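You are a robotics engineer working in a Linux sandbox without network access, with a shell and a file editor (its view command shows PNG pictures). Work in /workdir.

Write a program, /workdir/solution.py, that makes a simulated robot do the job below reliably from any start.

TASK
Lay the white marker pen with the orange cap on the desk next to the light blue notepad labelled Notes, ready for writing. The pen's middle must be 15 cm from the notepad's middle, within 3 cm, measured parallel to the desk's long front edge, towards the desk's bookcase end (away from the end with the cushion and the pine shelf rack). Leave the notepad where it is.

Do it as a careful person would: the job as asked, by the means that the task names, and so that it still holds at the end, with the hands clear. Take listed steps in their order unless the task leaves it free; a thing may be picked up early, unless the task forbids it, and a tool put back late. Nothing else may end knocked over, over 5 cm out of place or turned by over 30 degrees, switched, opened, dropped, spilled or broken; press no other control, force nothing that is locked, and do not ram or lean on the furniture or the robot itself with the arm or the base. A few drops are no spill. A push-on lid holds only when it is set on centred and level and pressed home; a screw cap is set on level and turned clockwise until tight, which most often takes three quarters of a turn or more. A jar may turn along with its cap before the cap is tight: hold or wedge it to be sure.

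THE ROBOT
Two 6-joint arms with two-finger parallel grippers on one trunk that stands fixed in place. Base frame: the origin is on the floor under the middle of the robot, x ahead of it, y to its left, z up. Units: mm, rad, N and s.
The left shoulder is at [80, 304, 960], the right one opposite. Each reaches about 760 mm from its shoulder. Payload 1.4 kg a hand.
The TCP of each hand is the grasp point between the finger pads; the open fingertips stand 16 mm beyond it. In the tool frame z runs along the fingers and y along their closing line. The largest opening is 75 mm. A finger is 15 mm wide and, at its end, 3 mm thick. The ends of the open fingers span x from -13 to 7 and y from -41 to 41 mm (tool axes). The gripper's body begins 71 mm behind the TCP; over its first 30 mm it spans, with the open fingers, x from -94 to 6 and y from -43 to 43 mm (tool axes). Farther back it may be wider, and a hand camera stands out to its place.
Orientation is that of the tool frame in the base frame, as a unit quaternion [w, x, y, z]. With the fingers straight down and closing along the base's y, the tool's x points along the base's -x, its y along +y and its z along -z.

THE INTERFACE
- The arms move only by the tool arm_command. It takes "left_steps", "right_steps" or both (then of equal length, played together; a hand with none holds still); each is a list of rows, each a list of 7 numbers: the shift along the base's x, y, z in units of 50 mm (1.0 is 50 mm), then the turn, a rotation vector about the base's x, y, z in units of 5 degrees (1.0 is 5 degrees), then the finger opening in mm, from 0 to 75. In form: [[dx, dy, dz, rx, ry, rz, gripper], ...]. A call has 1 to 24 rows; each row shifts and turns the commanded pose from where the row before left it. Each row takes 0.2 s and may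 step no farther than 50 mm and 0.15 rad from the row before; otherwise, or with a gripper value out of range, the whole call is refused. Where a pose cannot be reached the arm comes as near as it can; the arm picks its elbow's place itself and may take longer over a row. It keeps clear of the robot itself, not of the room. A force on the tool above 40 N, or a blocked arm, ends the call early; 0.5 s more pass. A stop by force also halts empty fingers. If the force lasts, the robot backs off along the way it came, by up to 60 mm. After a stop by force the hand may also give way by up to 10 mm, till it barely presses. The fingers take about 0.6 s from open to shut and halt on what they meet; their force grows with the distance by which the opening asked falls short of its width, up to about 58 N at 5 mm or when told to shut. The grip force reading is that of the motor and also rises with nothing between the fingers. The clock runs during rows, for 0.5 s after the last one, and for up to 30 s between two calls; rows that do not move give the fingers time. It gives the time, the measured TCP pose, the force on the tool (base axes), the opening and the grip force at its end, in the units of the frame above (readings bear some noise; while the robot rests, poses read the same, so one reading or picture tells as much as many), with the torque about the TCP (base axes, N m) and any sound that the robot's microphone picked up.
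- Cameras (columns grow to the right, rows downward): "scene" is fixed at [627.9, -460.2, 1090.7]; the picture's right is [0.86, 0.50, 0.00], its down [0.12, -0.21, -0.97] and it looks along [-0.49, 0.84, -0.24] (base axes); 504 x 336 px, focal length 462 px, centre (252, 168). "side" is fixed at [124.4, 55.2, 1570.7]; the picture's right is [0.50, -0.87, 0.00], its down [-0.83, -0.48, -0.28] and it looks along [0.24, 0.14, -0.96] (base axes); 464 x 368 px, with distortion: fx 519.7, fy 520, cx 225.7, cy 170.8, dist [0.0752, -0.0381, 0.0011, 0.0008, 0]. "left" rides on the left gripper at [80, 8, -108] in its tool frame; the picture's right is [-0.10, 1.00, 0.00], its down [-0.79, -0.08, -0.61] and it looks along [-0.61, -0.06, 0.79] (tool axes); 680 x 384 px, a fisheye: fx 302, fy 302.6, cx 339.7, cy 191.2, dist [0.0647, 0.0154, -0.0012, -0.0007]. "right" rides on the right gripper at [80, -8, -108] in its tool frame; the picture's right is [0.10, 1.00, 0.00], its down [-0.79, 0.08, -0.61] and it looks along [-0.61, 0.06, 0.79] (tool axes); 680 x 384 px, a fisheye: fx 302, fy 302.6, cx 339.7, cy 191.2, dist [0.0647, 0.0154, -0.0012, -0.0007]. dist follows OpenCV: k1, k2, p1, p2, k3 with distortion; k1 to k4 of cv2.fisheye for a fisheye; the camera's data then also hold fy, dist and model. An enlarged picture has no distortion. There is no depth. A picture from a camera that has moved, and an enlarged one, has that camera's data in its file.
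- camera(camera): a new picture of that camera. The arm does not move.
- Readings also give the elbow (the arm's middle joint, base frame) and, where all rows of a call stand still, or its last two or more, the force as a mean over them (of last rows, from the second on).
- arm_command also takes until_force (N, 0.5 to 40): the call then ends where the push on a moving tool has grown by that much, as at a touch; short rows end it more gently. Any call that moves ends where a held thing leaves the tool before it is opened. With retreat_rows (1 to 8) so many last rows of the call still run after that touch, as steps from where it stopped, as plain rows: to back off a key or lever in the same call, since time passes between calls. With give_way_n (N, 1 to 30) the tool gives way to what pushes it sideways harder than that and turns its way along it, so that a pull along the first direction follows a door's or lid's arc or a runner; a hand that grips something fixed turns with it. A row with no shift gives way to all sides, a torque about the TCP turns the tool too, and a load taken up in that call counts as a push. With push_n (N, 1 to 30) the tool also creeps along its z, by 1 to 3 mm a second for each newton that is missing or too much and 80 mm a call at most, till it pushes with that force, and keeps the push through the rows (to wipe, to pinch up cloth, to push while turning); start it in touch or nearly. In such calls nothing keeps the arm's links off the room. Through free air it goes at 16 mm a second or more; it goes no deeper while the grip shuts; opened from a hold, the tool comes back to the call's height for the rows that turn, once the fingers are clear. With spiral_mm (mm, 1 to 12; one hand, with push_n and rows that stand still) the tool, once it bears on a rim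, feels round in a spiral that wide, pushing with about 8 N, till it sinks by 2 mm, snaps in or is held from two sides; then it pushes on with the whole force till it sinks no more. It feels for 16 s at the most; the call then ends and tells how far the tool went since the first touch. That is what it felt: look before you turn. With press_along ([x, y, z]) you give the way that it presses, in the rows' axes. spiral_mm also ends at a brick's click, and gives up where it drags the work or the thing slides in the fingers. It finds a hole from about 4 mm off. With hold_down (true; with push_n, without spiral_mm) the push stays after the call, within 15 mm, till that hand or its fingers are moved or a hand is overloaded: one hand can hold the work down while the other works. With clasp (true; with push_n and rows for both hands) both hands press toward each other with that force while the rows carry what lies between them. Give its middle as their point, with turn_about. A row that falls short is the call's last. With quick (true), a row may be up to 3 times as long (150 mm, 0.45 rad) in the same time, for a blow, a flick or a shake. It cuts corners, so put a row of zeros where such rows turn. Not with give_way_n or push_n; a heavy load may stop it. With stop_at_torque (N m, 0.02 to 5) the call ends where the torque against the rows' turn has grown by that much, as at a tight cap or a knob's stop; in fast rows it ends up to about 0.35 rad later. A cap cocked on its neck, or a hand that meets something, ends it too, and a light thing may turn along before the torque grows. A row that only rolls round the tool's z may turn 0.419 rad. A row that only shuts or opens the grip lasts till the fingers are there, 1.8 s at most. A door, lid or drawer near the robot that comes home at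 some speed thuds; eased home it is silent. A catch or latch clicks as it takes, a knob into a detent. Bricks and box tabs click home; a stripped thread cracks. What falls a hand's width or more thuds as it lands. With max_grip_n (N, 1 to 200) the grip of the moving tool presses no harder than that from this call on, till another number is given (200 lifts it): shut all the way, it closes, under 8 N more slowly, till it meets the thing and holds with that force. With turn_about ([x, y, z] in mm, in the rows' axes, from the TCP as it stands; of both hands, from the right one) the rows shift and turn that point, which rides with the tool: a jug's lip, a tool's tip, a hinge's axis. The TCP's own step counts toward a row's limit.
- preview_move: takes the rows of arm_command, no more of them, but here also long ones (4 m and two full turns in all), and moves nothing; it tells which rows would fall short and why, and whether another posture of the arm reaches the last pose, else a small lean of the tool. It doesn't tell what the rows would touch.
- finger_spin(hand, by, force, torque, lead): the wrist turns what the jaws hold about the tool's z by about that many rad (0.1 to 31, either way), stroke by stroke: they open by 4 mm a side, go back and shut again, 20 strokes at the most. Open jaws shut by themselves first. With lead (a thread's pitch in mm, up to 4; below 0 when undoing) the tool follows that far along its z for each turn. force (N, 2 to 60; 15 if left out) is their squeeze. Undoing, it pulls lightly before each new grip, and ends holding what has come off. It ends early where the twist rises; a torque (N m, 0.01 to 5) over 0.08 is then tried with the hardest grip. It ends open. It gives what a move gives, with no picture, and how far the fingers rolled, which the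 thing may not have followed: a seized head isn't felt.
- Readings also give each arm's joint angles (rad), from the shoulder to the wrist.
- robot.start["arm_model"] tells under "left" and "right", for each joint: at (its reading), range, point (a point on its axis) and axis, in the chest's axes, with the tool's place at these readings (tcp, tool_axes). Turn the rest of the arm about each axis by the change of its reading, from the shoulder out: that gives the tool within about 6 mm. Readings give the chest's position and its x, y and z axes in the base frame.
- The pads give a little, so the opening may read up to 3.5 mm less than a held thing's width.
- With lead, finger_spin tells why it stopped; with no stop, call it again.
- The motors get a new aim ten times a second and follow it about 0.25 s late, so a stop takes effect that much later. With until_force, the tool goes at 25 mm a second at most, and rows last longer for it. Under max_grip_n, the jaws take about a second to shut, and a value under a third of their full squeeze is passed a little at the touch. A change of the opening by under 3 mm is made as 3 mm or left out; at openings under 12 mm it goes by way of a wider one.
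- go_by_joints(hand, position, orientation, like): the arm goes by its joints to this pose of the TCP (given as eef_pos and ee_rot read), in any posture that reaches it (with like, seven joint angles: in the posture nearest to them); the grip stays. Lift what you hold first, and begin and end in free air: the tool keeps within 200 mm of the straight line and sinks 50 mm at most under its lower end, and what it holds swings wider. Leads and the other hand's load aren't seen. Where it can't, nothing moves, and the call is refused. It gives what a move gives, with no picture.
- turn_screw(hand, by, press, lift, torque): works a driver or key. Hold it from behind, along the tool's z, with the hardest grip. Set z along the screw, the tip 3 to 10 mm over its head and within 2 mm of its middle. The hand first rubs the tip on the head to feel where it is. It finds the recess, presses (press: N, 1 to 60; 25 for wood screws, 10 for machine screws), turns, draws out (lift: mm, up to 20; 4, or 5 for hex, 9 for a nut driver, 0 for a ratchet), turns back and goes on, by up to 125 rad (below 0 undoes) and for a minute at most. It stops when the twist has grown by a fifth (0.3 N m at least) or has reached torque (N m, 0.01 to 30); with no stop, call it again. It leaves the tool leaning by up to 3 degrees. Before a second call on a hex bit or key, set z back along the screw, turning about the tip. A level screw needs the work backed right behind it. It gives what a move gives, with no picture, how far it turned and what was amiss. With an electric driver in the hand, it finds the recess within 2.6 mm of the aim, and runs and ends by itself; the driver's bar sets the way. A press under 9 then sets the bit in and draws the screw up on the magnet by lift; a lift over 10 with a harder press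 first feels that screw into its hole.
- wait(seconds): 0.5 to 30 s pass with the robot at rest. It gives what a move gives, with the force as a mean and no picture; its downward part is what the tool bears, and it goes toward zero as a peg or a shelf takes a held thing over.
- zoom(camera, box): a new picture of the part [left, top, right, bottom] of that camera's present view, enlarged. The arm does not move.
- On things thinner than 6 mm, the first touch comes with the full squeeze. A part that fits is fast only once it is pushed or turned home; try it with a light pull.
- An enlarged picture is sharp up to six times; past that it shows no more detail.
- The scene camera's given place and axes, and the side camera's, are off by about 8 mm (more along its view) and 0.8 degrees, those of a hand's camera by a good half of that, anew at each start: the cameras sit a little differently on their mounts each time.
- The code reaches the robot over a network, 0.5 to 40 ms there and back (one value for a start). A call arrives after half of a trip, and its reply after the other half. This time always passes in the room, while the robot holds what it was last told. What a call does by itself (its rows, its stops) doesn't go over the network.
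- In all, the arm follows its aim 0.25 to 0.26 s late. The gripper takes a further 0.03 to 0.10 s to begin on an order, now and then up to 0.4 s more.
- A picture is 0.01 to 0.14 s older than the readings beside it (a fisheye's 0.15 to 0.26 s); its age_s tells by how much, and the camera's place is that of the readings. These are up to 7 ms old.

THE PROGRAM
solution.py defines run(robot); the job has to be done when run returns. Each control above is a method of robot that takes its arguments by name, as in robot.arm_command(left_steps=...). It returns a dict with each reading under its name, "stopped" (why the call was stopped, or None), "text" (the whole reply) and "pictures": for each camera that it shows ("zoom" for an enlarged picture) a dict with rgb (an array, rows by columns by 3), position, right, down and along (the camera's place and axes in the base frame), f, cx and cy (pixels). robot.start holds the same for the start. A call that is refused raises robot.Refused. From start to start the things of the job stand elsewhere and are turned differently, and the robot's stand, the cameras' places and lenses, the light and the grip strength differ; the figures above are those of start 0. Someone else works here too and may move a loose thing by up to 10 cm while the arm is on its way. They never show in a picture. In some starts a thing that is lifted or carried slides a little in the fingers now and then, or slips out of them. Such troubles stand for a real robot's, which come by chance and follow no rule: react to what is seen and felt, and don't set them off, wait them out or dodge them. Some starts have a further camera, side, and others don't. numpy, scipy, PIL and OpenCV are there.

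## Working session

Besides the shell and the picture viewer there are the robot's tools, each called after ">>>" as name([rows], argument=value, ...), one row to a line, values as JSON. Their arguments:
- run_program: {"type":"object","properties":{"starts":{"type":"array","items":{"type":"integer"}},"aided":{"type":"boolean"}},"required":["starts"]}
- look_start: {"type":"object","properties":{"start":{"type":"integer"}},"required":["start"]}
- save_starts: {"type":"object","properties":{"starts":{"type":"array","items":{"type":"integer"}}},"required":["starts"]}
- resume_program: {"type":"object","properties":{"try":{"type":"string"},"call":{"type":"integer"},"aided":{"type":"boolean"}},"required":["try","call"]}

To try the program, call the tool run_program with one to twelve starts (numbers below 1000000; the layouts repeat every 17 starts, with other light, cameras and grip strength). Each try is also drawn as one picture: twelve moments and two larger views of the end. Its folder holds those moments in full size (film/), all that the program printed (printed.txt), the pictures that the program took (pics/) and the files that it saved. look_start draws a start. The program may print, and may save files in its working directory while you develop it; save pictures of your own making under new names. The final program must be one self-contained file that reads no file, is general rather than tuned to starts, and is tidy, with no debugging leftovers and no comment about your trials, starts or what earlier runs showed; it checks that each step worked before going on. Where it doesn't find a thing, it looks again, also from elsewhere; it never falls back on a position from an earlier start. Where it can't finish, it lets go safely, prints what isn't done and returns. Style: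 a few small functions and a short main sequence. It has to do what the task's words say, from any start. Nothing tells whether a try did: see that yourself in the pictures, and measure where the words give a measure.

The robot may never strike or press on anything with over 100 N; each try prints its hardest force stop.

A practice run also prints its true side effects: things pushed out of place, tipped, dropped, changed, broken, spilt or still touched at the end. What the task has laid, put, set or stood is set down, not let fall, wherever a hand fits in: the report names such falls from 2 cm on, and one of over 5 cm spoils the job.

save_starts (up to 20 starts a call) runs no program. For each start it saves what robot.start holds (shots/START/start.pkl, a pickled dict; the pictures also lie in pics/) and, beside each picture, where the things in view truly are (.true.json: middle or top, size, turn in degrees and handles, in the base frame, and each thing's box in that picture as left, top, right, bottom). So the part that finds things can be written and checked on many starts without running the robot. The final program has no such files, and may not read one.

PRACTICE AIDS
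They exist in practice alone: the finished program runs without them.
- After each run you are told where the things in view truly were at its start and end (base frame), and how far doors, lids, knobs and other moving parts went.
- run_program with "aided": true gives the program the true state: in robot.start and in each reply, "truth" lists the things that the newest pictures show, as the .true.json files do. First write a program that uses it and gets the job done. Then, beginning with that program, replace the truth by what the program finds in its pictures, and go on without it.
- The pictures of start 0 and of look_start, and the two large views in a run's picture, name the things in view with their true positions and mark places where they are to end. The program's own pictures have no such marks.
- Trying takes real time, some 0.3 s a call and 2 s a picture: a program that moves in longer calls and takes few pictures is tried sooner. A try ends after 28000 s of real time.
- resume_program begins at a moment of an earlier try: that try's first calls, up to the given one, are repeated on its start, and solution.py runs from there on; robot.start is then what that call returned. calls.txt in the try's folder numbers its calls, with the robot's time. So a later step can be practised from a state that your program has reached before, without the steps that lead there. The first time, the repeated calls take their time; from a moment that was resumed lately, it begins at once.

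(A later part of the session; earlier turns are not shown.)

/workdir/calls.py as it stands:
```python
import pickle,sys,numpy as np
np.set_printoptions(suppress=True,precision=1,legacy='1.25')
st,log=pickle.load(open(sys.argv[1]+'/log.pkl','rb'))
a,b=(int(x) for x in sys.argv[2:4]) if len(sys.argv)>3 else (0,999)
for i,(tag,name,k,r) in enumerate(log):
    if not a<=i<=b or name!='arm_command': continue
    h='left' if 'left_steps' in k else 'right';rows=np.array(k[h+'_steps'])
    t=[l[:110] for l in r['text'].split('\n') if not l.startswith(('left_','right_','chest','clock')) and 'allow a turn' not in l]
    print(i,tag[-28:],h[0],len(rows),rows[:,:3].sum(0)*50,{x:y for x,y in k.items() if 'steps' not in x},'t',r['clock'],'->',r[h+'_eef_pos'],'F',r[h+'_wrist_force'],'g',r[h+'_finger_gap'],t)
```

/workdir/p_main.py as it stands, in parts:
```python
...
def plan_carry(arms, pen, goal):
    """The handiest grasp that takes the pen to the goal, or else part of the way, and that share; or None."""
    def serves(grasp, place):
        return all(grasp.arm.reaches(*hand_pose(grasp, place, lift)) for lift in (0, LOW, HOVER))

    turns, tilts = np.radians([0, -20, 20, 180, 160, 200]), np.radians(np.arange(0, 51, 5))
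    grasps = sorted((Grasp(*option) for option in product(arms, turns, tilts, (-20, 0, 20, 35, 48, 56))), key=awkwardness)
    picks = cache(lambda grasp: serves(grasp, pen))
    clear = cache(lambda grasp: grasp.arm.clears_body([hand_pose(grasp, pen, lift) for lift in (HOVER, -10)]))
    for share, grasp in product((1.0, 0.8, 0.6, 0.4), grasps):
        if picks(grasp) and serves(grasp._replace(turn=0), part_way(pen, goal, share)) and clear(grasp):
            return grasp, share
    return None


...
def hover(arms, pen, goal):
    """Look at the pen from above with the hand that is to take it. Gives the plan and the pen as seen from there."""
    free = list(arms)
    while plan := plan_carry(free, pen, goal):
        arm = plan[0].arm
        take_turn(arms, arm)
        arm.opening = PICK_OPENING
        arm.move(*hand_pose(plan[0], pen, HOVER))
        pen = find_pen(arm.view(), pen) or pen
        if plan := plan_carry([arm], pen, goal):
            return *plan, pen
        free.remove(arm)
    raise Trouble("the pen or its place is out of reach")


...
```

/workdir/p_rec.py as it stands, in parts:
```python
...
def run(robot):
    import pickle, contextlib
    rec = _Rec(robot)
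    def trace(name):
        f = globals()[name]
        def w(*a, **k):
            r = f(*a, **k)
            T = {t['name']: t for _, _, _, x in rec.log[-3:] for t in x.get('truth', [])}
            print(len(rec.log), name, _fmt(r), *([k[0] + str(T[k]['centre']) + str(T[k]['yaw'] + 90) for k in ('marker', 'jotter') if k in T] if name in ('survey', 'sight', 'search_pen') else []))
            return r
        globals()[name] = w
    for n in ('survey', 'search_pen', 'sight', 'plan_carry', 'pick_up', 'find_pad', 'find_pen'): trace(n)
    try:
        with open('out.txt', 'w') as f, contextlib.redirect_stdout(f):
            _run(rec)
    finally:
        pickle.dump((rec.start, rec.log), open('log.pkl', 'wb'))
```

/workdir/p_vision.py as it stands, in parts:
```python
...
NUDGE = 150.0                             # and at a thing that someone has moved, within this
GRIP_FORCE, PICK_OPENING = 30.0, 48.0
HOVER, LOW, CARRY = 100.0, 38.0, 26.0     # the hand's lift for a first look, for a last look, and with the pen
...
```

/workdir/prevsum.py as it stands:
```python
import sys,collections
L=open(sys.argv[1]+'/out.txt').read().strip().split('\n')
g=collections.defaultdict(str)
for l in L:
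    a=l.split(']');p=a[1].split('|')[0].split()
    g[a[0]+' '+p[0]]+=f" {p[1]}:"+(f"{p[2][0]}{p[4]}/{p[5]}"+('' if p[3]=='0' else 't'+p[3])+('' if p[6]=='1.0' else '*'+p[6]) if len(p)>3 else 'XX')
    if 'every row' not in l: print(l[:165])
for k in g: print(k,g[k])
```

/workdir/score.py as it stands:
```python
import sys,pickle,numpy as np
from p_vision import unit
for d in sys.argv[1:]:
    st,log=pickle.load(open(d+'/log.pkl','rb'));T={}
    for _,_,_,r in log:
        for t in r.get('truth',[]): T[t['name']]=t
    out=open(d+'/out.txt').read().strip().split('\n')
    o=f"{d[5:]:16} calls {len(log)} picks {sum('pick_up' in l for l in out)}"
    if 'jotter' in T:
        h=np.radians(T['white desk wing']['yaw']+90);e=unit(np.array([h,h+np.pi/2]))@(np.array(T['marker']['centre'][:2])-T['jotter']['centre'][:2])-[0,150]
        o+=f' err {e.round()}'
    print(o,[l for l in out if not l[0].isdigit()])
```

```bash
cd /workdir && cat runs/016_start39/printed.txt; python prevsum.py runs/016_start39
```

```text
[544.  14.] 210 230 right -20 35 0 1.0 | right hand would fall short: row 1, 2, 3, 4, 5, 6 (row 1: the arm would meet the robot's body; short by 5.0 mm and 0.0 rad; 
[544.  14.] 210 280 right 0 35 0 1.0 | right hand would fall short: row 1, 2, 3, 4, 5, 6 (row 1: the arm would meet the robot's body; short by 6.0 mm and 0.0 rad; an
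[544.  14.] 210 340 right 0 40 35 1.0 | right hand would fall short: row 1, 2, 3, 4, 5, 6 (row 1: the arm would meet the other arm; short by 60.0 mm and 0.07 rad; an
[544.  14.] 240 280 right -20 35 20 1.0 | right hand would fall short: row 1, 2, 3, 4, 5, 6 (row 1: the arm would meet the other arm; short by 9.0 mm and 0.0 rad; an
[544.  14.] 240 340 right 0 45 20 1.0 | right hand would fall short: row 1, 2, 3, 4, 5, 6 (row 1: the arm would meet the other arm; short by 31.0 mm and 0.035 rad; a
[544.  14.] 270 340 right 0 40 48 1.0 | right hand would fall short: row 2, 3, 4, 5, 6 (row 2: the arm would meet the robot's body; short by 90.0 mm and 0.0 rad; ano
[ 646. -188.] 210 230 right -20 35 0 1.0 | right hand would fall short: row 1, 2, 3, 4, 5, 6 (row 1: the arm would meet the robot's body; short by 5.0 mm and 0.0 rad
[ 646. -188.] 210 280 right 0 35 0 1.0 | right hand would fall short: row 1, 2, 3, 4, 5, 6 (row 1: the arm would meet the robot's body; short by 6.0 mm and 0.0 rad; 
[ 646. -188.] 210 340 right 0 40 35 1.0 | right hand would fall short: row 1, 2, 3, 4, 5, 6 (row 1: the arm would meet the other arm; short by 60.0 mm and 0.07 rad; 
[ 646. -188.] 240 280 right -20 35 20 1.0 | right hand would fall short: row 1, 2, 3, 4, 5, 6 (row 1: the arm would meet the other arm; short by 9.0 mm and 0.0 rad; 
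[ 646. -188.] 240 340 right 0 45 20 1.0 | right hand would fall short: row 1, 2, 3, 4, 5, 6 (row 1: the arm would meet the other arm; short by 31.0 mm and 0.035 rad;
[ 646. -188.] 270 340 right 0 40 48 1.0 | right hand would fall short: row 2, 3, 4, 5, 6 (row 2: the arm would meet the robot's body; short by 90.0 mm and 0.0 rad; a
[411. 134.] 210 280 right 0 35 0 1.0 | right hand would fall short: row 1, 2, 3, 4, 5, 6 (row 1: the arm would meet the robot's body; short by 6.0 mm and 0.0 rad; an
[411. 134.] 210 340 right 0 40 35 1.0 | right hand would fall short: row 1, 2, 3, 4, 5, 6 (row 1: the arm would meet the other arm; short by 60.0 mm and 0.07 rad; an
[544.  14. 210  190:l5/-20t-20*0.8 230:r35/0t-20 280:r35/0 340:r40/35
[544.  14. 240  150:l5/0*0.8 190:l5/0*0.8 230:l0/0*0.8 280:r35/20t-20 340:r45/20
[544.  14. 270  110:r25/0t20 150:r25/0t20 190:r25/0t20 230:r25/0t20 280:r35/0t20 340:r40/48
[544.  14. 310  110:r25/0 150:r25/0 190:r25/0 230:r30/0 280:r30/35t20 340:r45/20t20
[ 646. -188. 210  190:l0/-20t-20*0.4 230:r35/0t-20 280:r35/0 340:r40/35
[ 646. -188. 240  150:r10/20t-20*0.8 190:r20/-20t20*0.8 230:r25/-20t20*0.8 280:r35/20t-20 340:r45/20
[ 646. -188. 270  110:r35/0t20 150:r35/0t20 190:r35/0t20 230:r35/0t20 280:r35/0t20 340:r40/48
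[ 646. -188. 310  110:r35/0 150:r35/0 190:r35/0 230:r35/0 280:r30/35t20 340:r45/20t20
[411. 134. 210  190:l0/-20t-20 230:l0/-20t-20 280:r35/0 340:r40/35
[411. 134. 240  150:l0/0 190:l0/0 230:l0/0 280:l0/0 340:l0/0
[411. 134. 270  110:l0/0 150:l0/0 190:l0/0 230:l0/0 280:l0/0 340:l0/0
[411. 134. 310  110:l0/0 150:l0/0 190:l0/0 230:l0/0 280:l0/0 340:l0/0
```

```bash
cd /workdir && python - <<'E'
def rep(s,a,b):
    assert s.count(a)==1,a
    return s.replace(a,b)
s=open('p_main.py').read()
s=rep(s,"    free = list(arms)\n","    free = list(arms)\n")
s=rep(s,"""    turns, tilts = np.radians(""","""    arms = [arm for arm in arms if abs(arm.shoulder[1] - pen.middle[1]) < CROSSING]
    turns, tilts = np.radians(""")
open('p_main.py','w').write(s)
s=open('p_vision.py').read()
s=rep(s,"GRIP_FORCE, PICK_OPENING","CROSSING = 550.0                          # farther to the side of its shoulder, a hand meets the other arm\nGRIP_FORCE, PICK_OPENING")
open('p_vision.py','w').write(s)
E
sed -i "s/for n in ('survey'/for n in ('hover', 'survey'/" p_rec.py
cat p_vision.py p_motion.py p_main.py p_rec.py > solution.py && python -c "import solution"
```

```text
(no output)
```

>>> run_program(starts=[39,38,42,43,57,41], aided=true)

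```text
start 39: the program ran to its end; ended at 43 s after 40 calls; force stops 0; side effects: none; picture: runs/017_start39/film.png
truly, at the start (base frame, mm): marker middle [344.0, 178.0, 768.0], turned -45.0 degrees; white desk wing top [742.0, 36.0, 760.0], turned -45.0 degrees; blunt pencil middle [344.0, 342.0, 764.0], turned 46.0 degrees; blunt pencil middle [358.0, 356.0, 764.0], turned 46.0 degrees; blunt pencil middle [373.0, 370.0, 764.0], turned 46.0 degrees; adder zero key middle [498.0, 406.0, 795.0], slid to -0.0 (shut 0.0, open 3.0); adder equals key middle [519.0, 385.0, 795.0], slid to -0.0 (shut 0.0, open 3.0); adder clear key middle [477.0, 428.0, 795.0], slid to -0.0 (shut 0.0, open 3.0); adder plus key middle [540.0, 364.0, 795.0], slid to -0.0 (shut 0.0, open 3.0); letter scale switch middle [592.0, 286.0, 793.0], slid to 0.0 (shut 0.0, open 14.0); adder two key middle [519.0, 428.0, 801.0], slid to -0.0 (shut 0.0, open 3.0); adder three key middle [540.0, 406.0, 801.0], slid to -0.0 (shut 0.0, open 3.0); adder one key middle [498.0, 449.0, 801.0], slid to -0.0 (shut 0.0, open 3.0); adder minus key middle [562.0, 385.0, 801.0], slid to -0.0 (shut 0.0, open 3.0); desk stamp drawer middle [477.0, 146.0, 650.0], slid to 0.0 (shut 0.0, open 360.0); adder five key middle [540.0, 449.0, 807.0], slid to -0.0 (shut 0.0, open 3.0)
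truly, at the end (base frame, mm): marker middle [546.0, 12.0, 768.0], turned -46.0 degrees; white desk wing top [742.0, 36.0, 760.0], turned -45.0 degrees; blunt pencil middle [344.0, 342.0, 764.0], turned 46.0 degrees; blunt pencil middle [358.0, 356.0, 764.0], turned 46.0 degrees; blunt pencil middle [373.0, 370.0, 764.0], turned 46.0 degrees; adder clear key middle [477.0, 428.0, 795.0], slid to -0.0 (shut 0.0, open 3.0); adder zero key middle [498.0, 406.0, 795.0], slid to -0.0 (shut 0.0, open 3.0); adder equals key middle [519.0, 385.0, 795.0], slid to -0.0 (shut 0.0, open 3.0); adder one key middle [498.0, 449.0, 801.0], slid to -0.0 (shut 0.0, open 3.0); adder two key middle [519.0, 428.0, 801.0], slid to -0.0 (shut 0.0, open 3.0); adder plus key middle [540.0, 364.0, 795.0], slid to -0.0 (shut 0.0, open 3.0); adder three key middle [540.0, 406.0, 801.0], slid to -0.0 (shut 0.0, open 3.0); adder four key middle [519.0, 470.0, 807.0], slid to -0.0 (shut 0.0, open 3.0); adder five key middle [540.0, 449.0, 807.0], slid to -0.0 (shut 0.0, open 3.0); adder minus key middle [562.0, 385.0, 801.0], slid to -0.0 (shut 0.0, open 3.0); adder six key middle [562.0, 428.0, 807.0], slid to -0.0 (shut 0.0, open 3.0)
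truly, parts that move: adder zero key slides from 0 (shut) to 3 (open) mm: -0 at the start, -0 to -0 on the way, -0 at the end; adder equals key slides from 0 (shut) to 3 (open) mm: -0 at the start, -0 to -0 on the way, -0 at the end; adder clear key slides from 0 (shut) to 3 (open) mm: -0 at the start, -0 to -0 on the way, -0 at the end; adder plus key slides from 0 (shut) to 3 (open) mm: -0 at the start, -0 to -0 on the way, -0 at the end; letter scale switch slides from 0 (shut) to 14 (open) mm: 0 at the start, 0 to 0 on the way, 0 at the end; adder two key slides from 0 (shut) to 3 (open) mm: -0 at the start, -0 to -0 on the way, -0 at the end; adder three key slides from 0 (shut) to 3 (open) mm: -0 at the start, -0 to -0 on the way, -0 at the end; adder one key slides from 0 (shut) to 3 (open) mm: -0 at the start, -0 to -0 on the way, -0 at the end

start 38: the program ran to its end; ended at 45 s after 42 calls; force stops 0; side effects: none; picture: runs/017_start38/film.png
truly, at the start (base frame, mm): marker middle [423.0, 127.0, 768.0], turned -45.0 degrees; white desk wing top [742.0, 35.0, 760.0], turned -45.0 degrees; blunt pencil middle [344.0, 342.0, 764.0], turned 46.0 degrees; blunt pencil middle [359.0, 356.0, 764.0], turned 46.0 degrees; blunt pencil middle [373.0, 370.0, 764.0], turned 45.0 degrees; letter scale switch middle [592.0, 285.0, 793.0], slid to 0.0 (shut 0.0, open 14.0); adder plus key middle [541.0, 364.0, 795.0], slid to -0.0 (shut 0.0, open 3.0); adder equals key middle [519.0, 385.0, 795.0], slid to -0.0 (shut 0.0, open 3.0); adder zero key middle [498.0, 406.0, 795.0], slid to -0.0 (shut 0.0, open 3.0); desk stamp drawer middle [477.0, 146.0, 650.0], slid to 0.0 (shut 0.0, open 360.0); adder clear key middle [477.0,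 427.0, 795.0], slid to -0.0 (shut 0.0, open 3.0); adder minus key middle [562.0, 385.0, 801.0], slid to -0.0 (shut 0.0, open 3.0); adder three key middle [541.0, 406.0, 801.0], slid to -0.0 (shut 0.0, open 3.0); adder two key middle [519.0, 427.0, 801.0], slid to -0.0 (shut 0.0, open 3.0); adder one key middle [498.0, 449.0, 801.0], slid to -0.0 (shut 0.0, open 3.0); adder times key middle [583.0, 406.0, 807.0], slid to -0.0 (shut 0.0, open 3.0)
truly, at the end (base frame, mm): marker middle [651.0, -181.0, 768.0], turned -44.0 degrees; white desk wing top [742.0, 35.0, 760.0], turned -45.0 degrees; blunt pencil middle [344.0, 342.0, 764.0], turned 46.0 degrees; blunt pencil middle [359.0, 356.0, 764.0], turned 46.0 degrees; blunt pencil middle [373.0, 370.0, 764.0], turned 45.0 degrees; adder clear key middle [477.0, 427.0, 795.0], slid to -0.0 (shut 0.0, open 3.0); adder zero key middle [498.0, 406.0, 795.0], slid to -0.0 (shut 0.0, open 3.0); adder one key middle [498.0, 449.0, 801.0], slid to -0.0 (shut 0.0, open 3.0); adder equals key middle [519.0, 385.0, 795.0], slid to -0.0 (shut 0.0, open 3.0); adder two key middle [519.0, 427.0, 801.0], slid to -0.0 (shut 0.0, open 3.0); adder plus key middle [541.0, 364.0, 795.0], slid to -0.0 (shut 0.0, open 3.0); adder three key middle [541.0, 406.0, 801.0], slid to -0.0 (shut 0.0, open 3.0); adder four key middle [519.0, 470.0, 807.0], slid to -0.0 (shut 0.0, open 3.0); adder five key middle [541.0, 449.0, 807.0], slid to -0.0 (shut 0.0, open 3.0); adder minus key middle [562.0, 385.0, 801.0], slid to -0.0 (shut 0.0, open 3.0); adder six key middle [562.0, 427.0, 807.0], slid to -0.0 (shut 0.0, open 3.0)
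truly, parts that move: letter scale switch slides from 0 (shut) to 14 (open) mm: 0 at the start, 0 to 0 on the way, 0 at the end; adder plus key slides from 0 (shut) to 3 (open) mm: -0 at the start, -0 to -0 on the way, -0 at the end; adder equals key slides from 0 (shut) to 3 (open) mm: -0 at the start, -0 to -0 on the way, -0 at the end; adder zero key slides from 0 (shut) to 3 (open) mm: -0 at the start, -0 to -0 on the way, -0 at the end; desk stamp drawer slides from 0 (shut) to 360 (open) mm: 0 at the start, 0 to 0 on the way, 0 at the end; adder clear key slides from 0 (shut) to 3 (open) mm: -0 at the start, -0 to -0 on the way, -0 at the end; adder minus key slides from 0 (shut) to 3 (open) mm: -0 at the start, -0 to -0 on the way, -0 at the end; adder three key slides from 0 (shut) to 3 (open) mm: -0 at the start, -0 to -0 on the way, -0 at the end

start 42: the program ran to its end; ended at 103 s after 131 calls; force stops 0; side effects: none; picture: runs/017_start42/film.png
truly, at the start (base frame, mm): marker middle [335.0, 276.0, 768.0], turned -45.0 degrees; white desk wing top [778.0, 71.0, 760.0], turned -45.0 degrees; blunt pencil middle [380.0, 377.0, 764.0], turned 46.0 degrees; blunt pencil middle [394.0, 391.0, 764.0], turned 46.0 degrees; blunt pencil middle [408.0, 405.0, 764.0], turned 46.0 degrees; adder clear key middle [512.0, 463.0, 795.0], slid to -0.0 (shut 0.0, open 3.0); adder zero key middle [533.0, 442.0, 795.0], slid to -0.0 (shut 0.0, open 3.0); adder one key middle [533.0, 484.0, 801.0], slid to -0.0 (shut 0.0, open 3.0); adder equals key middle [554.0, 421.0, 795.0], slid to -0.0 (shut 0.0, open 3.0); adder two key middle [554.0, 463.0, 801.0], slid to -0.0 (shut 0.0, open 3.0); adder four key middle [554.0, 505.0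, 807.0], slid to -0.0 (shut 0.0, open 3.0); adder plus key middle [576.0, 399.0, 795.0], slid to -0.0 (shut 0.0, open 3.0); adder three key middle [576.0, 442.0, 801.0], slid to -0.0 (shut 0.0, open 3.0); adder five key middle [576.0, 484.0, 807.0], slid to -0.0 (shut 0.0, open 3.0); adder minus key middle [597.0, 421.0, 801.0], slid to -0.0 (shut 0.0, open 3.0); adder seven key middle [576.0, 527.0, 813.0], slid to -0.0 (shut 0.0, open 3.0)
truly, at the end (base frame, mm): marker middle [559.0, 133.0, 768.0], turned -44.0 degrees; white desk wing top [778.0, 71.0, 760.0], turned -45.0 degrees; blunt pencil middle [380.0, 377.0, 764.0], turned 46.0 degrees; blunt pencil middle [394.0, 391.0, 764.0], turned 46.0 degrees; blunt pencil middle [408.0, 405.0, 764.0], turned 46.0 degrees; adder clear key middle [512.0, 463.0, 795.0], slid to -0.0 (shut 0.0, open 3.0); adder zero key middle [533.0, 442.0, 795.0], slid to -0.0 (shut 0.0, open 3.0); adder equals key middle [554.0, 421.0, 795.0], slid to -0.0 (shut 0.0, open 3.0); adder one key middle [533.0, 484.0, 801.0], slid to -0.0 (shut 0.0, open 3.0); adder two key middle [554.0, 463.0, 801.0], slid to -0.0 (shut 0.0, open 3.0); adder plus key middle [576.0, 399.0, 795.0], slid to -0.0 (shut 0.0, open 3.0); adder three key middle [576.0, 442.0, 801.0], slid to -0.0 (shut 0.0, open 3.0); adder four key middle [554.0, 505.0, 807.0], slid to -0.0 (shut 0.0, open 3.0); adder minus key middle [597.0, 421.0, 801.0], slid to -0.0 (shut 0.0, open 3.0); adder five key middle [576.0, 484.0, 807.0], slid to -0.0 (shut 0.0, open 3.0); adder six key middle [597.0, 463.0, 807.0], slid to -0.0 (shut 0.0, open 3.0)
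truly, parts that move: adder clear key slides from 0 (shut) to 3 (open) mm: -0 at the start, -0 to -0 on the way, -0 at the end; adder zero key slides from 0 (shut) to 3 (open) mm: -0 at the start, -0 to -0 on the way, -0 at the end; adder one key slides from 0 (shut) to 3 (open) mm: -0 at the start, -0 to -0 on the way, -0 at the end; adder equals key slides from 0 (shut) to 3 (open) mm: -0 at the start, -0 to -0 on the way, -0 at the end; adder two key slides from 0 (shut) to 3 (open) mm: -0 at the start, -0 to -0 on the way, -0 at the end; adder four key slides from 0 (shut) to 3 (open) mm: -0 at the start, -0 to -0 on the way, -0 at the end; adder plus key slides from 0 (shut) to 3 (open) mm: -0 at the start, -0 to -0 on the way, -0 at the end; adder three key slides from 0 (shut) to 3 (open) mm: -0 at the start, -0 to -0 on the way, -0 at the end

start 43: the program ran to its end; ended at 53 s after 46 calls; force stops 0; side effects: none; picture: runs/017_start43/film.png
truly, at the start (base frame, mm): marker middle [308.0, 167.0, 768.0], turned -45.0 degrees; white desk wing top [742.0, 36.0, 760.0], turned -45.0 degrees; blunt pencil middle [344.0, 342.0, 764.0], turned 46.0 degrees; blunt pencil middle [358.0, 356.0, 764.0], turned 46.0 degrees; blunt pencil middle [373.0, 370.0, 764.0], turned 46.0 degrees; adder clear key middle [477.0, 428.0, 795.0], slid to -0.0 (shut 0.0, open 3.0); adder zero key middle [498.0, 406.0, 795.0], slid to -0.0 (shut 0.0, open 3.0); adder one key middle [498.0, 449.0, 801.0], slid to -0.0 (shut 0.0, open 3.0); adder equals key middle [519.0, 385.0, 795.0], slid to -0.0 (shut 0.0, open 3.0); adder two key middle [519.0, 428.0, 801.0], slid to -0.0 (shut 0.0, open 3.0); adder four key middle [519.0, 470.0, 807.0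], slid to -0.0 (shut 0.0, open 3.0); adder three key middle [540.0, 406.0, 801.0], slid to -0.0 (shut 0.0, open 3.0); adder plus key middle [540.0, 364.0, 795.0], slid to -0.0 (shut 0.0, open 3.0); adder five key middle [540.0, 449.0, 807.0], slid to -0.0 (shut 0.0, open 3.0); jotter middle [517.0, 28.0, 764.0], turned -45.0 degrees; adder minus key middle [562.0, 385.0, 801.0], slid to -0.0 (shut 0.0, open 3.0)
truly, at the end (base frame, mm): marker middle [414.0, 130.0, 768.0], turned -47.0 degrees; white desk wing top [742.0, 36.0, 760.0], turned -45.0 degrees; blunt pencil middle [344.0, 342.0, 764.0], turned 46.0 degrees; blunt pencil middle [358.0, 356.0, 764.0], turned 46.0 degrees; blunt pencil middle [373.0, 370.0, 764.0], turned 46.0 degrees; adder clear key middle [477.0, 428.0, 795.0], slid to -0.0 (shut 0.0, open 3.0); adder zero key middle [498.0, 406.0, 795.0], slid to -0.0 (shut 0.0, open 3.0); adder equals key middle [519.0, 385.0, 795.0], slid to -0.0 (shut 0.0, open 3.0); adder one key middle [498.0, 449.0, 801.0], slid to -0.0 (shut 0.0, open 3.0); adder two key middle [519.0, 428.0, 801.0], slid to -0.0 (shut 0.0, open 3.0); adder plus key middle [540.0, 364.0, 795.0], slid to -0.0 (shut 0.0, open 3.0); adder three key middle [540.0, 406.0, 801.0], slid to -0.0 (shut 0.0, open 3.0); adder four key middle [519.0, 470.0, 807.0], slid to -0.0 (shut 0.0, open 3.0); adder five key middle [540.0, 449.0, 807.0], slid to -0.0 (shut 0.0, open 3.0); adder minus key middle [562.0, 385.0, 801.0], slid to -0.0 (shut 0.0, open 3.0); adder six key middle [562.0, 428.0, 807.0], slid to -0.0 (shut 0.0, open 3.0)
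truly, parts that move: adder clear key slides from 0 (shut) to 3 (open) mm: -0 at the start, -0 to -0 on the way, -0 at the end; adder zero key slides from 0 (shut) to 3 (open) mm: -0 at the start, -0 to -0 on the way, -0 at the end; adder one key slides from 0 (shut) to 3 (open) mm: -0 at the start, -0 to -0 on the way, -0 at the end; adder equals key slides from 0 (shut) to 3 (open) mm: -0 at the start, -0 to -0 on the way, -0 at the end; adder two key slides from 0 (shut) to 3 (open) mm: -0 at the start, -0 to -0 on the way, -0 at the end; adder four key slides from 0 (shut) to 3 (open) mm: -0 at the start, -0 to -0 on the way, -0 at the end; adder three key slides from 0 (shut) to 3 (open) mm: -0 at the start, -0 to -0 on the way, -0 at the end; adder plus key slides from 0 (shut) to 3 (open) mm: -0 at the start, -0 to -0 on the way, -0 at the end

start 57: the program ran to its end; ended at 44 s after 42 calls; force stops 0; side effects: none; picture: runs/017_start57/film.png
truly, at the start (base frame, mm): marker middle [351.0, 153.0, 768.0], turned -45.0 degrees; white desk wing top [707.0, 71.0, 760.0], turned -45.0 degrees; blunt pencil middle [309.0, 377.0, 764.0], turned 46.0 degrees; blunt pencil middle [323.0, 391.0, 764.0], turned 46.0 degrees; blunt pencil middle [337.0, 405.0, 764.0], turned 45.0 degrees; adder plus key middle [505.0, 399.0, 795.0], slid to -0.0 (shut 0.0, open 3.0); adder equals key middle [484.0, 420.0, 795.0], slid to -0.0 (shut 0.0, open 3.0); letter scale switch middle [557.0, 321.0, 793.0], slid to 0.0 (shut 0.0, open 14.0); adder zero key middle [463.0, 442.0, 795.0], slid to -0.0 (shut 0.0, open 3.0); adder clear key middle [442.0, 463.0, 795.0], slid to -0.0 (shut 0.0, open 3.0); adder minus key middle [526.0, 420.0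, 801.0], slid to -0.0 (shut 0.0, open 3.0); adder three key middle [505.0, 442.0, 801.0], slid to -0.0 (shut 0.0, open 3.0); adder two key middle [484.0, 463.0, 801.0], slid to -0.0 (shut 0.0, open 3.0); desk stamp drawer middle [442.0, 182.0, 650.0], slid to 0.0 (shut 0.0, open 360.0); adder one key middle [463.0, 484.0, 801.0], slid to -0.0 (shut 0.0, open 3.0); adder times key middle [548.0, 442.0, 807.0], slid to -0.0 (shut 0.0, open 3.0)
truly, at the end (base frame, mm): marker middle [565.0, 39.0, 768.0], turned -45.0 degrees; white desk wing top [707.0, 71.0, 760.0], turned -45.0 degrees; blunt pencil middle [309.0, 377.0, 764.0], turned 46.0 degrees; blunt pencil middle [323.0, 391.0, 764.0], turned 46.0 degrees; blunt pencil middle [337.0, 405.0, 764.0], turned 45.0 degrees; adder clear key middle [442.0, 463.0, 795.0], slid to -0.0 (shut 0.0, open 3.0); adder zero key middle [463.0, 442.0, 795.0], slid to -0.0 (shut 0.0, open 3.0); adder equals key middle [484.0, 420.0, 795.0], slid to -0.0 (shut 0.0, open 3.0); adder plus key middle [505.0, 399.0, 795.0], slid to -0.0 (shut 0.0, open 3.0); adder one key middle [463.0, 484.0, 801.0], slid to -0.0 (shut 0.0, open 3.0); adder two key middle [484.0, 463.0, 801.0], slid to -0.0 (shut 0.0, open 3.0); adder three key middle [505.0, 442.0, 801.0], slid to -0.0 (shut 0.0, open 3.0); adder minus key middle [526.0, 420.0, 801.0], slid to -0.0 (shut 0.0, open 3.0); adder four key middle [484.0, 505.0, 807.0], slid to -0.0 (shut 0.0, open 3.0); adder five key middle [505.0, 484.0, 807.0], slid to -0.0 (shut 0.0, open 3.0); adder six key middle [526.0, 463.0, 807.0], slid to -0.0 (shut 0.0, open 3.0)
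truly, parts that move: adder plus key slides from 0 (shut) to 3 (open) mm: -0 at the start, -0 to -0 on the way, -0 at the end; adder equals key slides from 0 (shut) to 3 (open) mm: -0 at the start, -0 to -0 on the way, -0 at the end; letter scale switch slides from 0 (shut) to 14 (open) mm: 0 at the start, 0 to 0 on the way, 0 at the end; adder zero key slides from 0 (shut) to 3 (open) mm: -0 at the start, -0 to -0 on the way, -0 at the end; adder clear key slides from 0 (shut) to 3 (open) mm: -0 at the start, -0 to -0 on the way, -0 at the end; adder minus key slides from 0 (shut) to 3 (open) mm: -0 at the start, -0 to -0 on the way, -0 at the end; adder three key slides from 0 (shut) to 3 (open) mm: -0 at the start, -0 to -0 on the way, -0 at the end; adder two key slides from 0 (shut) to 3 (open) mm: -0 at the start, -0 to -0 on the way, -0 at the end

start 41: the program ran to its end; ended at 45 s after 43 calls; force stops 0; side effects: none; picture: runs/017_start41/film.png
truly, at the start (base frame, mm): marker middle [683.0, -4.0, 768.0], turned -45.0 degrees; white desk wing top [742.0, 36.0, 760.0], turned -45.0 degrees; blunt pencil middle [358.0, 356.0, 764.0], turned 46.0 degrees; blunt pencil middle [373.0, 370.0, 764.0], turned 46.0 degrees; blunt pencil middle [344.0, 342.0, 764.0], turned 46.0 degrees; adder clear key middle [477.0, 428.0, 795.0], slid to -0.0 (shut 0.0, open 3.0); pencil sharpener middle [466.0, 594.0, 822.0], turned -45.0 degrees; adder one key middle [498.0, 449.0, 801.0], slid to -0.0 (shut 0.0, open 3.0); adder zero key middle [498.0, 406.0, 795.0], slid to -0.0 (shut 0.0, open 3.0); shavings drawer middle [450.0, 578.0, 784.0], slid to 0.0 (shut 0.0, open 56.0); adder four key middle [519.0, 470.0, 807.0], slid to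 -0.0 (shut 0.0, open 3.0); adder two key middle [519.0, 428.0, 801.0], slid to -0.0 (shut 0.0, open 3.0); adder equals key middle [519.0, 385.0, 795.0], slid to -0.0 (shut 0.0, open 3.0); adder five key middle [540.0, 449.0, 807.0], slid to -0.0 (shut 0.0, open 3.0); adder seven key middle [540.0, 491.0, 813.0], slid to -0.0 (shut 0.0, open 3.0); adder three key middle [540.0, 406.0, 801.0], slid to -0.0 (shut 0.0, open 3.0)
truly, at the end (base frame, mm): marker middle [614.0, -81.0, 768.0], turned -43.0 degrees; white desk wing top [742.0, 36.0, 760.0], turned -45.0 degrees; blunt pencil middle [344.0, 342.0, 764.0], turned 46.0 degrees; blunt pencil middle [358.0, 356.0, 764.0], turned 46.0 degrees; blunt pencil middle [373.0, 370.0, 764.0], turned 46.0 degrees; adder clear key middle [477.0, 428.0, 795.0], slid to -0.0 (shut 0.0, open 3.0); adder zero key middle [498.0, 406.0, 795.0], slid to -0.0 (shut 0.0, open 3.0); adder equals key middle [519.0, 385.0, 795.0], slid to -0.0 (shut 0.0, open 3.0); adder one key middle [498.0, 449.0, 801.0], slid to -0.0 (shut 0.0, open 3.0); adder two key middle [519.0, 428.0, 801.0], slid to -0.0 (shut 0.0, open 3.0); adder plus key middle [540.0, 364.0, 795.0], slid to -0.0 (shut 0.0, open 3.0); adder three key middle [540.0, 406.0, 801.0], slid to -0.0 (shut 0.0, open 3.0); adder four key middle [519.0, 470.0, 807.0], slid to -0.0 (shut 0.0, open 3.0); adder five key middle [540.0, 449.0, 807.0], slid to -0.0 (shut 0.0, open 3.0); adder minus key middle [562.0, 385.0, 801.0], slid to -0.0 (shut 0.0, open 3.0); adder six key middle [562.0, 428.0, 807.0], slid to -0.0 (shut 0.0, open 3.0)
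truly, parts that move: adder clear key slides from 0 (shut) to 3 (open) mm: -0 at the start, -0 to -0 on the way, -0 at the end; adder one key slides from 0 (shut) to 3 (open) mm: -0 at the start, -0 to -0 on the way, -0 at the end; adder zero key slides from 0 (shut) to 3 (open) mm: -0 at the start, -0 to -0 on the way, -0 at the end; shavings drawer slides from 0 (shut) to 56 (open) mm: 0 at the start, 0 to 0 on the way, 0 at the end; adder four key slides from 0 (shut) to 3 (open) mm: -0 at the start, -0 to -0 on the way, -0 at the end; adder two key slides from 0 (shut) to 3 (open) mm: -0 at the start, -0 to -0 on the way, -0 at the end; adder equals key slides from 0 (shut) to 3 (open) mm: -0 at the start, -0 to -0 on the way, -0 at the end; adder five key slides from 0 (shut) to 3 (open) mm: -0 at the start, -0 to -0 on the way, -0 at the end
```

```bash
cd /workdir && python score.py runs/017*; grep -h -E 'hover|Look' runs/017*/out.txt
```

```text
017_start38      calls 42 picks 1 err [8. 1.] ['The pen lies beside the notepad.']
017_start39      calls 40 picks 1 err [-0. -3.] ['The pen lies beside the notepad.']
017_start41      calls 43 picks 1 err [ 6. -2.] ['The pen lies beside the notepad.']
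017_start42      calls 131 picks 2 err [ 2. -1.] ['Looking again: the pen was not under the hand.', 'The pen lies beside the notepad.']
017_start43      calls 46 picks 1 err [-1. -5.] ['The pen lies beside the notepad.']
017_start57      calls 42 picks 1 err [  7. -14.] ['The pen lies beside the notepad.']
12 hover [right 0 35 0] 1.00 (422,135,48)
10 hover [right 0 25 0] 1.00 (348,193,44)
10 hover [right 0 40 48] 1.00 (681,-6,42)
11 hover [left 0 20 0] 1.00 (334,274,45)
Looking again: the pen was not under the hand.
65 hover [left 20 15 0] 1.00 (267,319,45)
99 hover [left 0 20 0] 1.00 (566,143,45)
18 hover [left 0 0 0] 1.00 (301,155,44)
10 hover [right 0 35 0] 1.00 (357,147,44)
```

```bash
cd /workdir && grep -v plan_carry runs/017_start57/out.txt; echo; grep -v -E 'plan_carry' runs/017_start42/out.txt; python calls.py runs/017_start42 62 90 | cut -c1-190
```

```text
1 find_pad (650,-65,45) 3
5 find_pad (668,-72,43) 4
5 find_pen (363,161,42)
5 survey (668,-72,43) (363,161,42) m[351.0, 153.0, 768.0]45.0 j[656.0, -62.0, 764.0]45.0
9 find_pen (357,147,44)
10 hover [right 0 35 0] 1.00 (357,147,44)
13 find_pen (360,149,44)
13 sight (360,149,44) m[351.0, 153.0, 768.0]45.0
22 find_pen (364,153,44)
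22 sight (364,153,44) m[351.0, 153.0, 768.0]45.0
24 pick_up [right 0 35 -3] 0.71
27 find_pad (664,-70,42) 3
41 find_pad (667,-71,43) 4
41 find_pen (578,37,42)
41 survey (667,-71,43) (578,37,42) m[565.0, 39.0, 768.0]45.0 j[656.0, -62.0, 764.0]45.0
The pen lies beside the notepad.

1 find_pad (644,42,45) 4
5 find_pad (664,28,45) 4
5 find_pen (331,282,45)
5 survey (664,28,45) (331,282,45) m[335.0, 276.0, 768.0]45.0 j[663.0, 26.0, 764.0]45.0
10 find_pen (334,274,45)
11 hover [left 0 20 0] 1.00 (334,274,45)
14 find_pen (275,326,45)
14 sight (275,326,45) m[278.0, 325.0, 768.0]45.0
Looking again: the pen was not under the hand.
19 find_pad (661,31,45) 4
19 find_pen (268,339,45)
19 survey (661,31,45) (268,339,45) m[278.0, 325.0, 768.0]45.0 j[663.0, 26.0, 764.0]45.0
44 find_pen (267,319,45)
65 hover [left 20 15 0] 1.00 (267,319,45)
68 find_pen (267,320,45)
68 sight (267,320,45) m[278.0, 325.0, 768.0]45.0
75 find_pen (257,308,45)
75 sight (257,308,45) m[278.0, 325.0, 768.0]45.0
77 pick_up [left 0 15 1] 0.14
80 find_pad (665,23,44) 3
93 find_pad (661,31,45) 4
93 find_pen (562,150,46)
93 survey (661,31,45) (562,150,46) m[564.0, 144.0, 768.0]45.0 j[663.0, 26.0, 764.0]45.0
98 find_pen (566,143,45)
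99 hover [left 0 20 0] 1.00 (566,143,45)
102 find_pen (564,143,45)
102 sight (564,143,45) m[564.0, 144.0, 768.0]45.0 j[663.0, 26.0, 764.0]45.0
111 find_pen (565,144,45)
111 sight (565,144,45) m[564.0, 144.0, 768.0]45.0 j[663.0, 26.0, 764.0]45.0
113 pick_up [left 0 20 -1] 2.60
116 find_pad (671,25,44) 3
130 find_pad (662,31,45) 4
130 find_pen (556,137,46)
130 survey (662,31,45) (556,137,46) m[559.0, 133.0, 768.0]46.0 j[663.0, 26.0, 764.0]45.0
The pen lies beside the notepad.
65 pen>close_in>move>shift>send l 2 [ 13.5   9.1 -62. ] {'max_grip_n': 30.0} t 32.2 -> [270.1, 317.0, 816.9] F [0.6, -0.3, 3.3] g 47.3 []
68 move_pen>close_in>shift>send l 1 [-3.8  0.5  0. ] {'max_grip_n': 30.0} t 34.1 -> [264.3, 316.8, 813.6] F [6.1, 0.0, -0.1] g 47.3 []
69 ick_up>touch_down>shift>send l 5 [  0.   0. -34.] {'max_grip_n': 30.0} t 35.6 -> [264.6, 316.3, 782.0] F [0.0, -0.4, 1.8] g 47.3 []
70 ick_up>touch_down>shift>send l 1 [ 0.  0. -5.] {'max_grip_n': 30.0} t 36.5 -> [265.4, 316.9, 777.0] F [1.0, -0.2, 5.4] g 47.3 []
71 ick_up>touch_down>shift>send l 1 [ 0.  0. -5.] {'max_grip_n': 30.0} t 37.2 -> [265.6, 316.9, 776.7] F [-4.1, -2.6, 14.6] g 47.3 []
72 ick_up>touch_down>shift>send l 1 [0. 0. 2.] {'max_grip_n': 30.0} t 37.9 -> [265.5, 316.8, 776.8] F [-1.6, -1.1, 9.7] g 47.3 []
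75 ck_up>set_fingers>shift>send l 1 [0. 0. 0.] {'max_grip_n': 30.0} t 41.6 -> [264.9, 317.7, 777.0] F [-1.4, -0.6, 7.9] g 13.3 []
76 _pen>pick_up>move>shift>send l 4 [ 2.3  0.6 30.3] {'max_grip_n': 30.0} t 43.0 -> [261.1, 317.4, 800.5] F [0.7, -0.3, -2.4] g 13.3 []
77 pen>lay_down>move>shift>send l 18 [ 287.1 -185.5   -0.2] {'max_grip_n': 30.0} t 47.1 -> [552.8, 133.2, 808.2] F [-14.4, 5.8, -0.3] g 13.3 []
80 y_down>touch_down>shift>send l 3 [  0.   0. -22.] {'max_grip_n': 30.0} t 49.5 -> [554.9, 131.4, 789.4] F [-0.8, -0.3, 1.8] g 13.3 []
81 y_down>touch_down>shift>send l 1 [ 0.  0. -5.] {'max_grip_n': 30.0} t 50.2 -> [554.6, 131.5, 784.2] F [0.0, 0.3, 0.9] g 13.3 []
82 y_down>touch_down>shift>send l 1 [ 0.  0. -5.] {'max_grip_n': 30.0} t 50.9 -> [554.7, 131.7, 779.6] F [-0.5, 0.8, 1.6] g 13.3 []
83 y_down>touch_down>shift>send l 1 [ 0.  0. -5.] {'max_grip_n': 30.0} t 51.6 -> [554.9, 131.4, 778.0] F [0.8, -0.1, 2.8] g 13.3 []
84 y_down>touch_down>shift>send l 1 [ 0.  0. -5.] {'max_grip_n': 30.0} t 52.4 -> [555.2, 131.4, 777.6] F [0.9, 0.1, 4.7] g 13.3 []
85 y_down>touch_down>shift>send l 1 [ 0.   0.  12.8] {'max_grip_n': 30.0} t 53.1 -> [555.1, 131.2, 778.4] F [0.1, 0.6, 1.7] g 13.3 []
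86 _down>set_fingers>shift>send l 1 [0. 0. 0.] {'max_grip_n': 30.0} t 54.0 -> [558.0, 129.7, 778.9] F [-1.5, 0.3, 1.5] g 48.3 []
87 pen>lay_down>rise>shift>send l 4 [ 0.   0.  46.4] {'max_grip_n': 30.0} t 55.4 -> [548.2, 132.5, 808.9] F [-3.2, 1.3, -2.1] g 48.3 []
88 pen>lay_down>rise>shift>send l 2 [-18.9   6.5  50. ] {'max_grip_n': 30.0} t 56.3 -> [534.2, 138.0, 867.3] F [6.4, -1.8, 0.5] g 48.3 []
89 ke_turn>park>move>shift>send l 10 [-213.   191.5  200. ] {'max_grip_n': 30.0} t 58.9 -> [320.2, 328.9, 1064.9] F [-0.2, -1.5, -3.4] g 48.3 []
90 rvey>look_at>move>shift>send r 10 [ 143.1  282.1 -129.3] {'max_grip_n': 30.0} t 61.4 -> [462.6, -49.2, 944.6] F [-9.4, -6.1, -3.7] g 75.1 []
```

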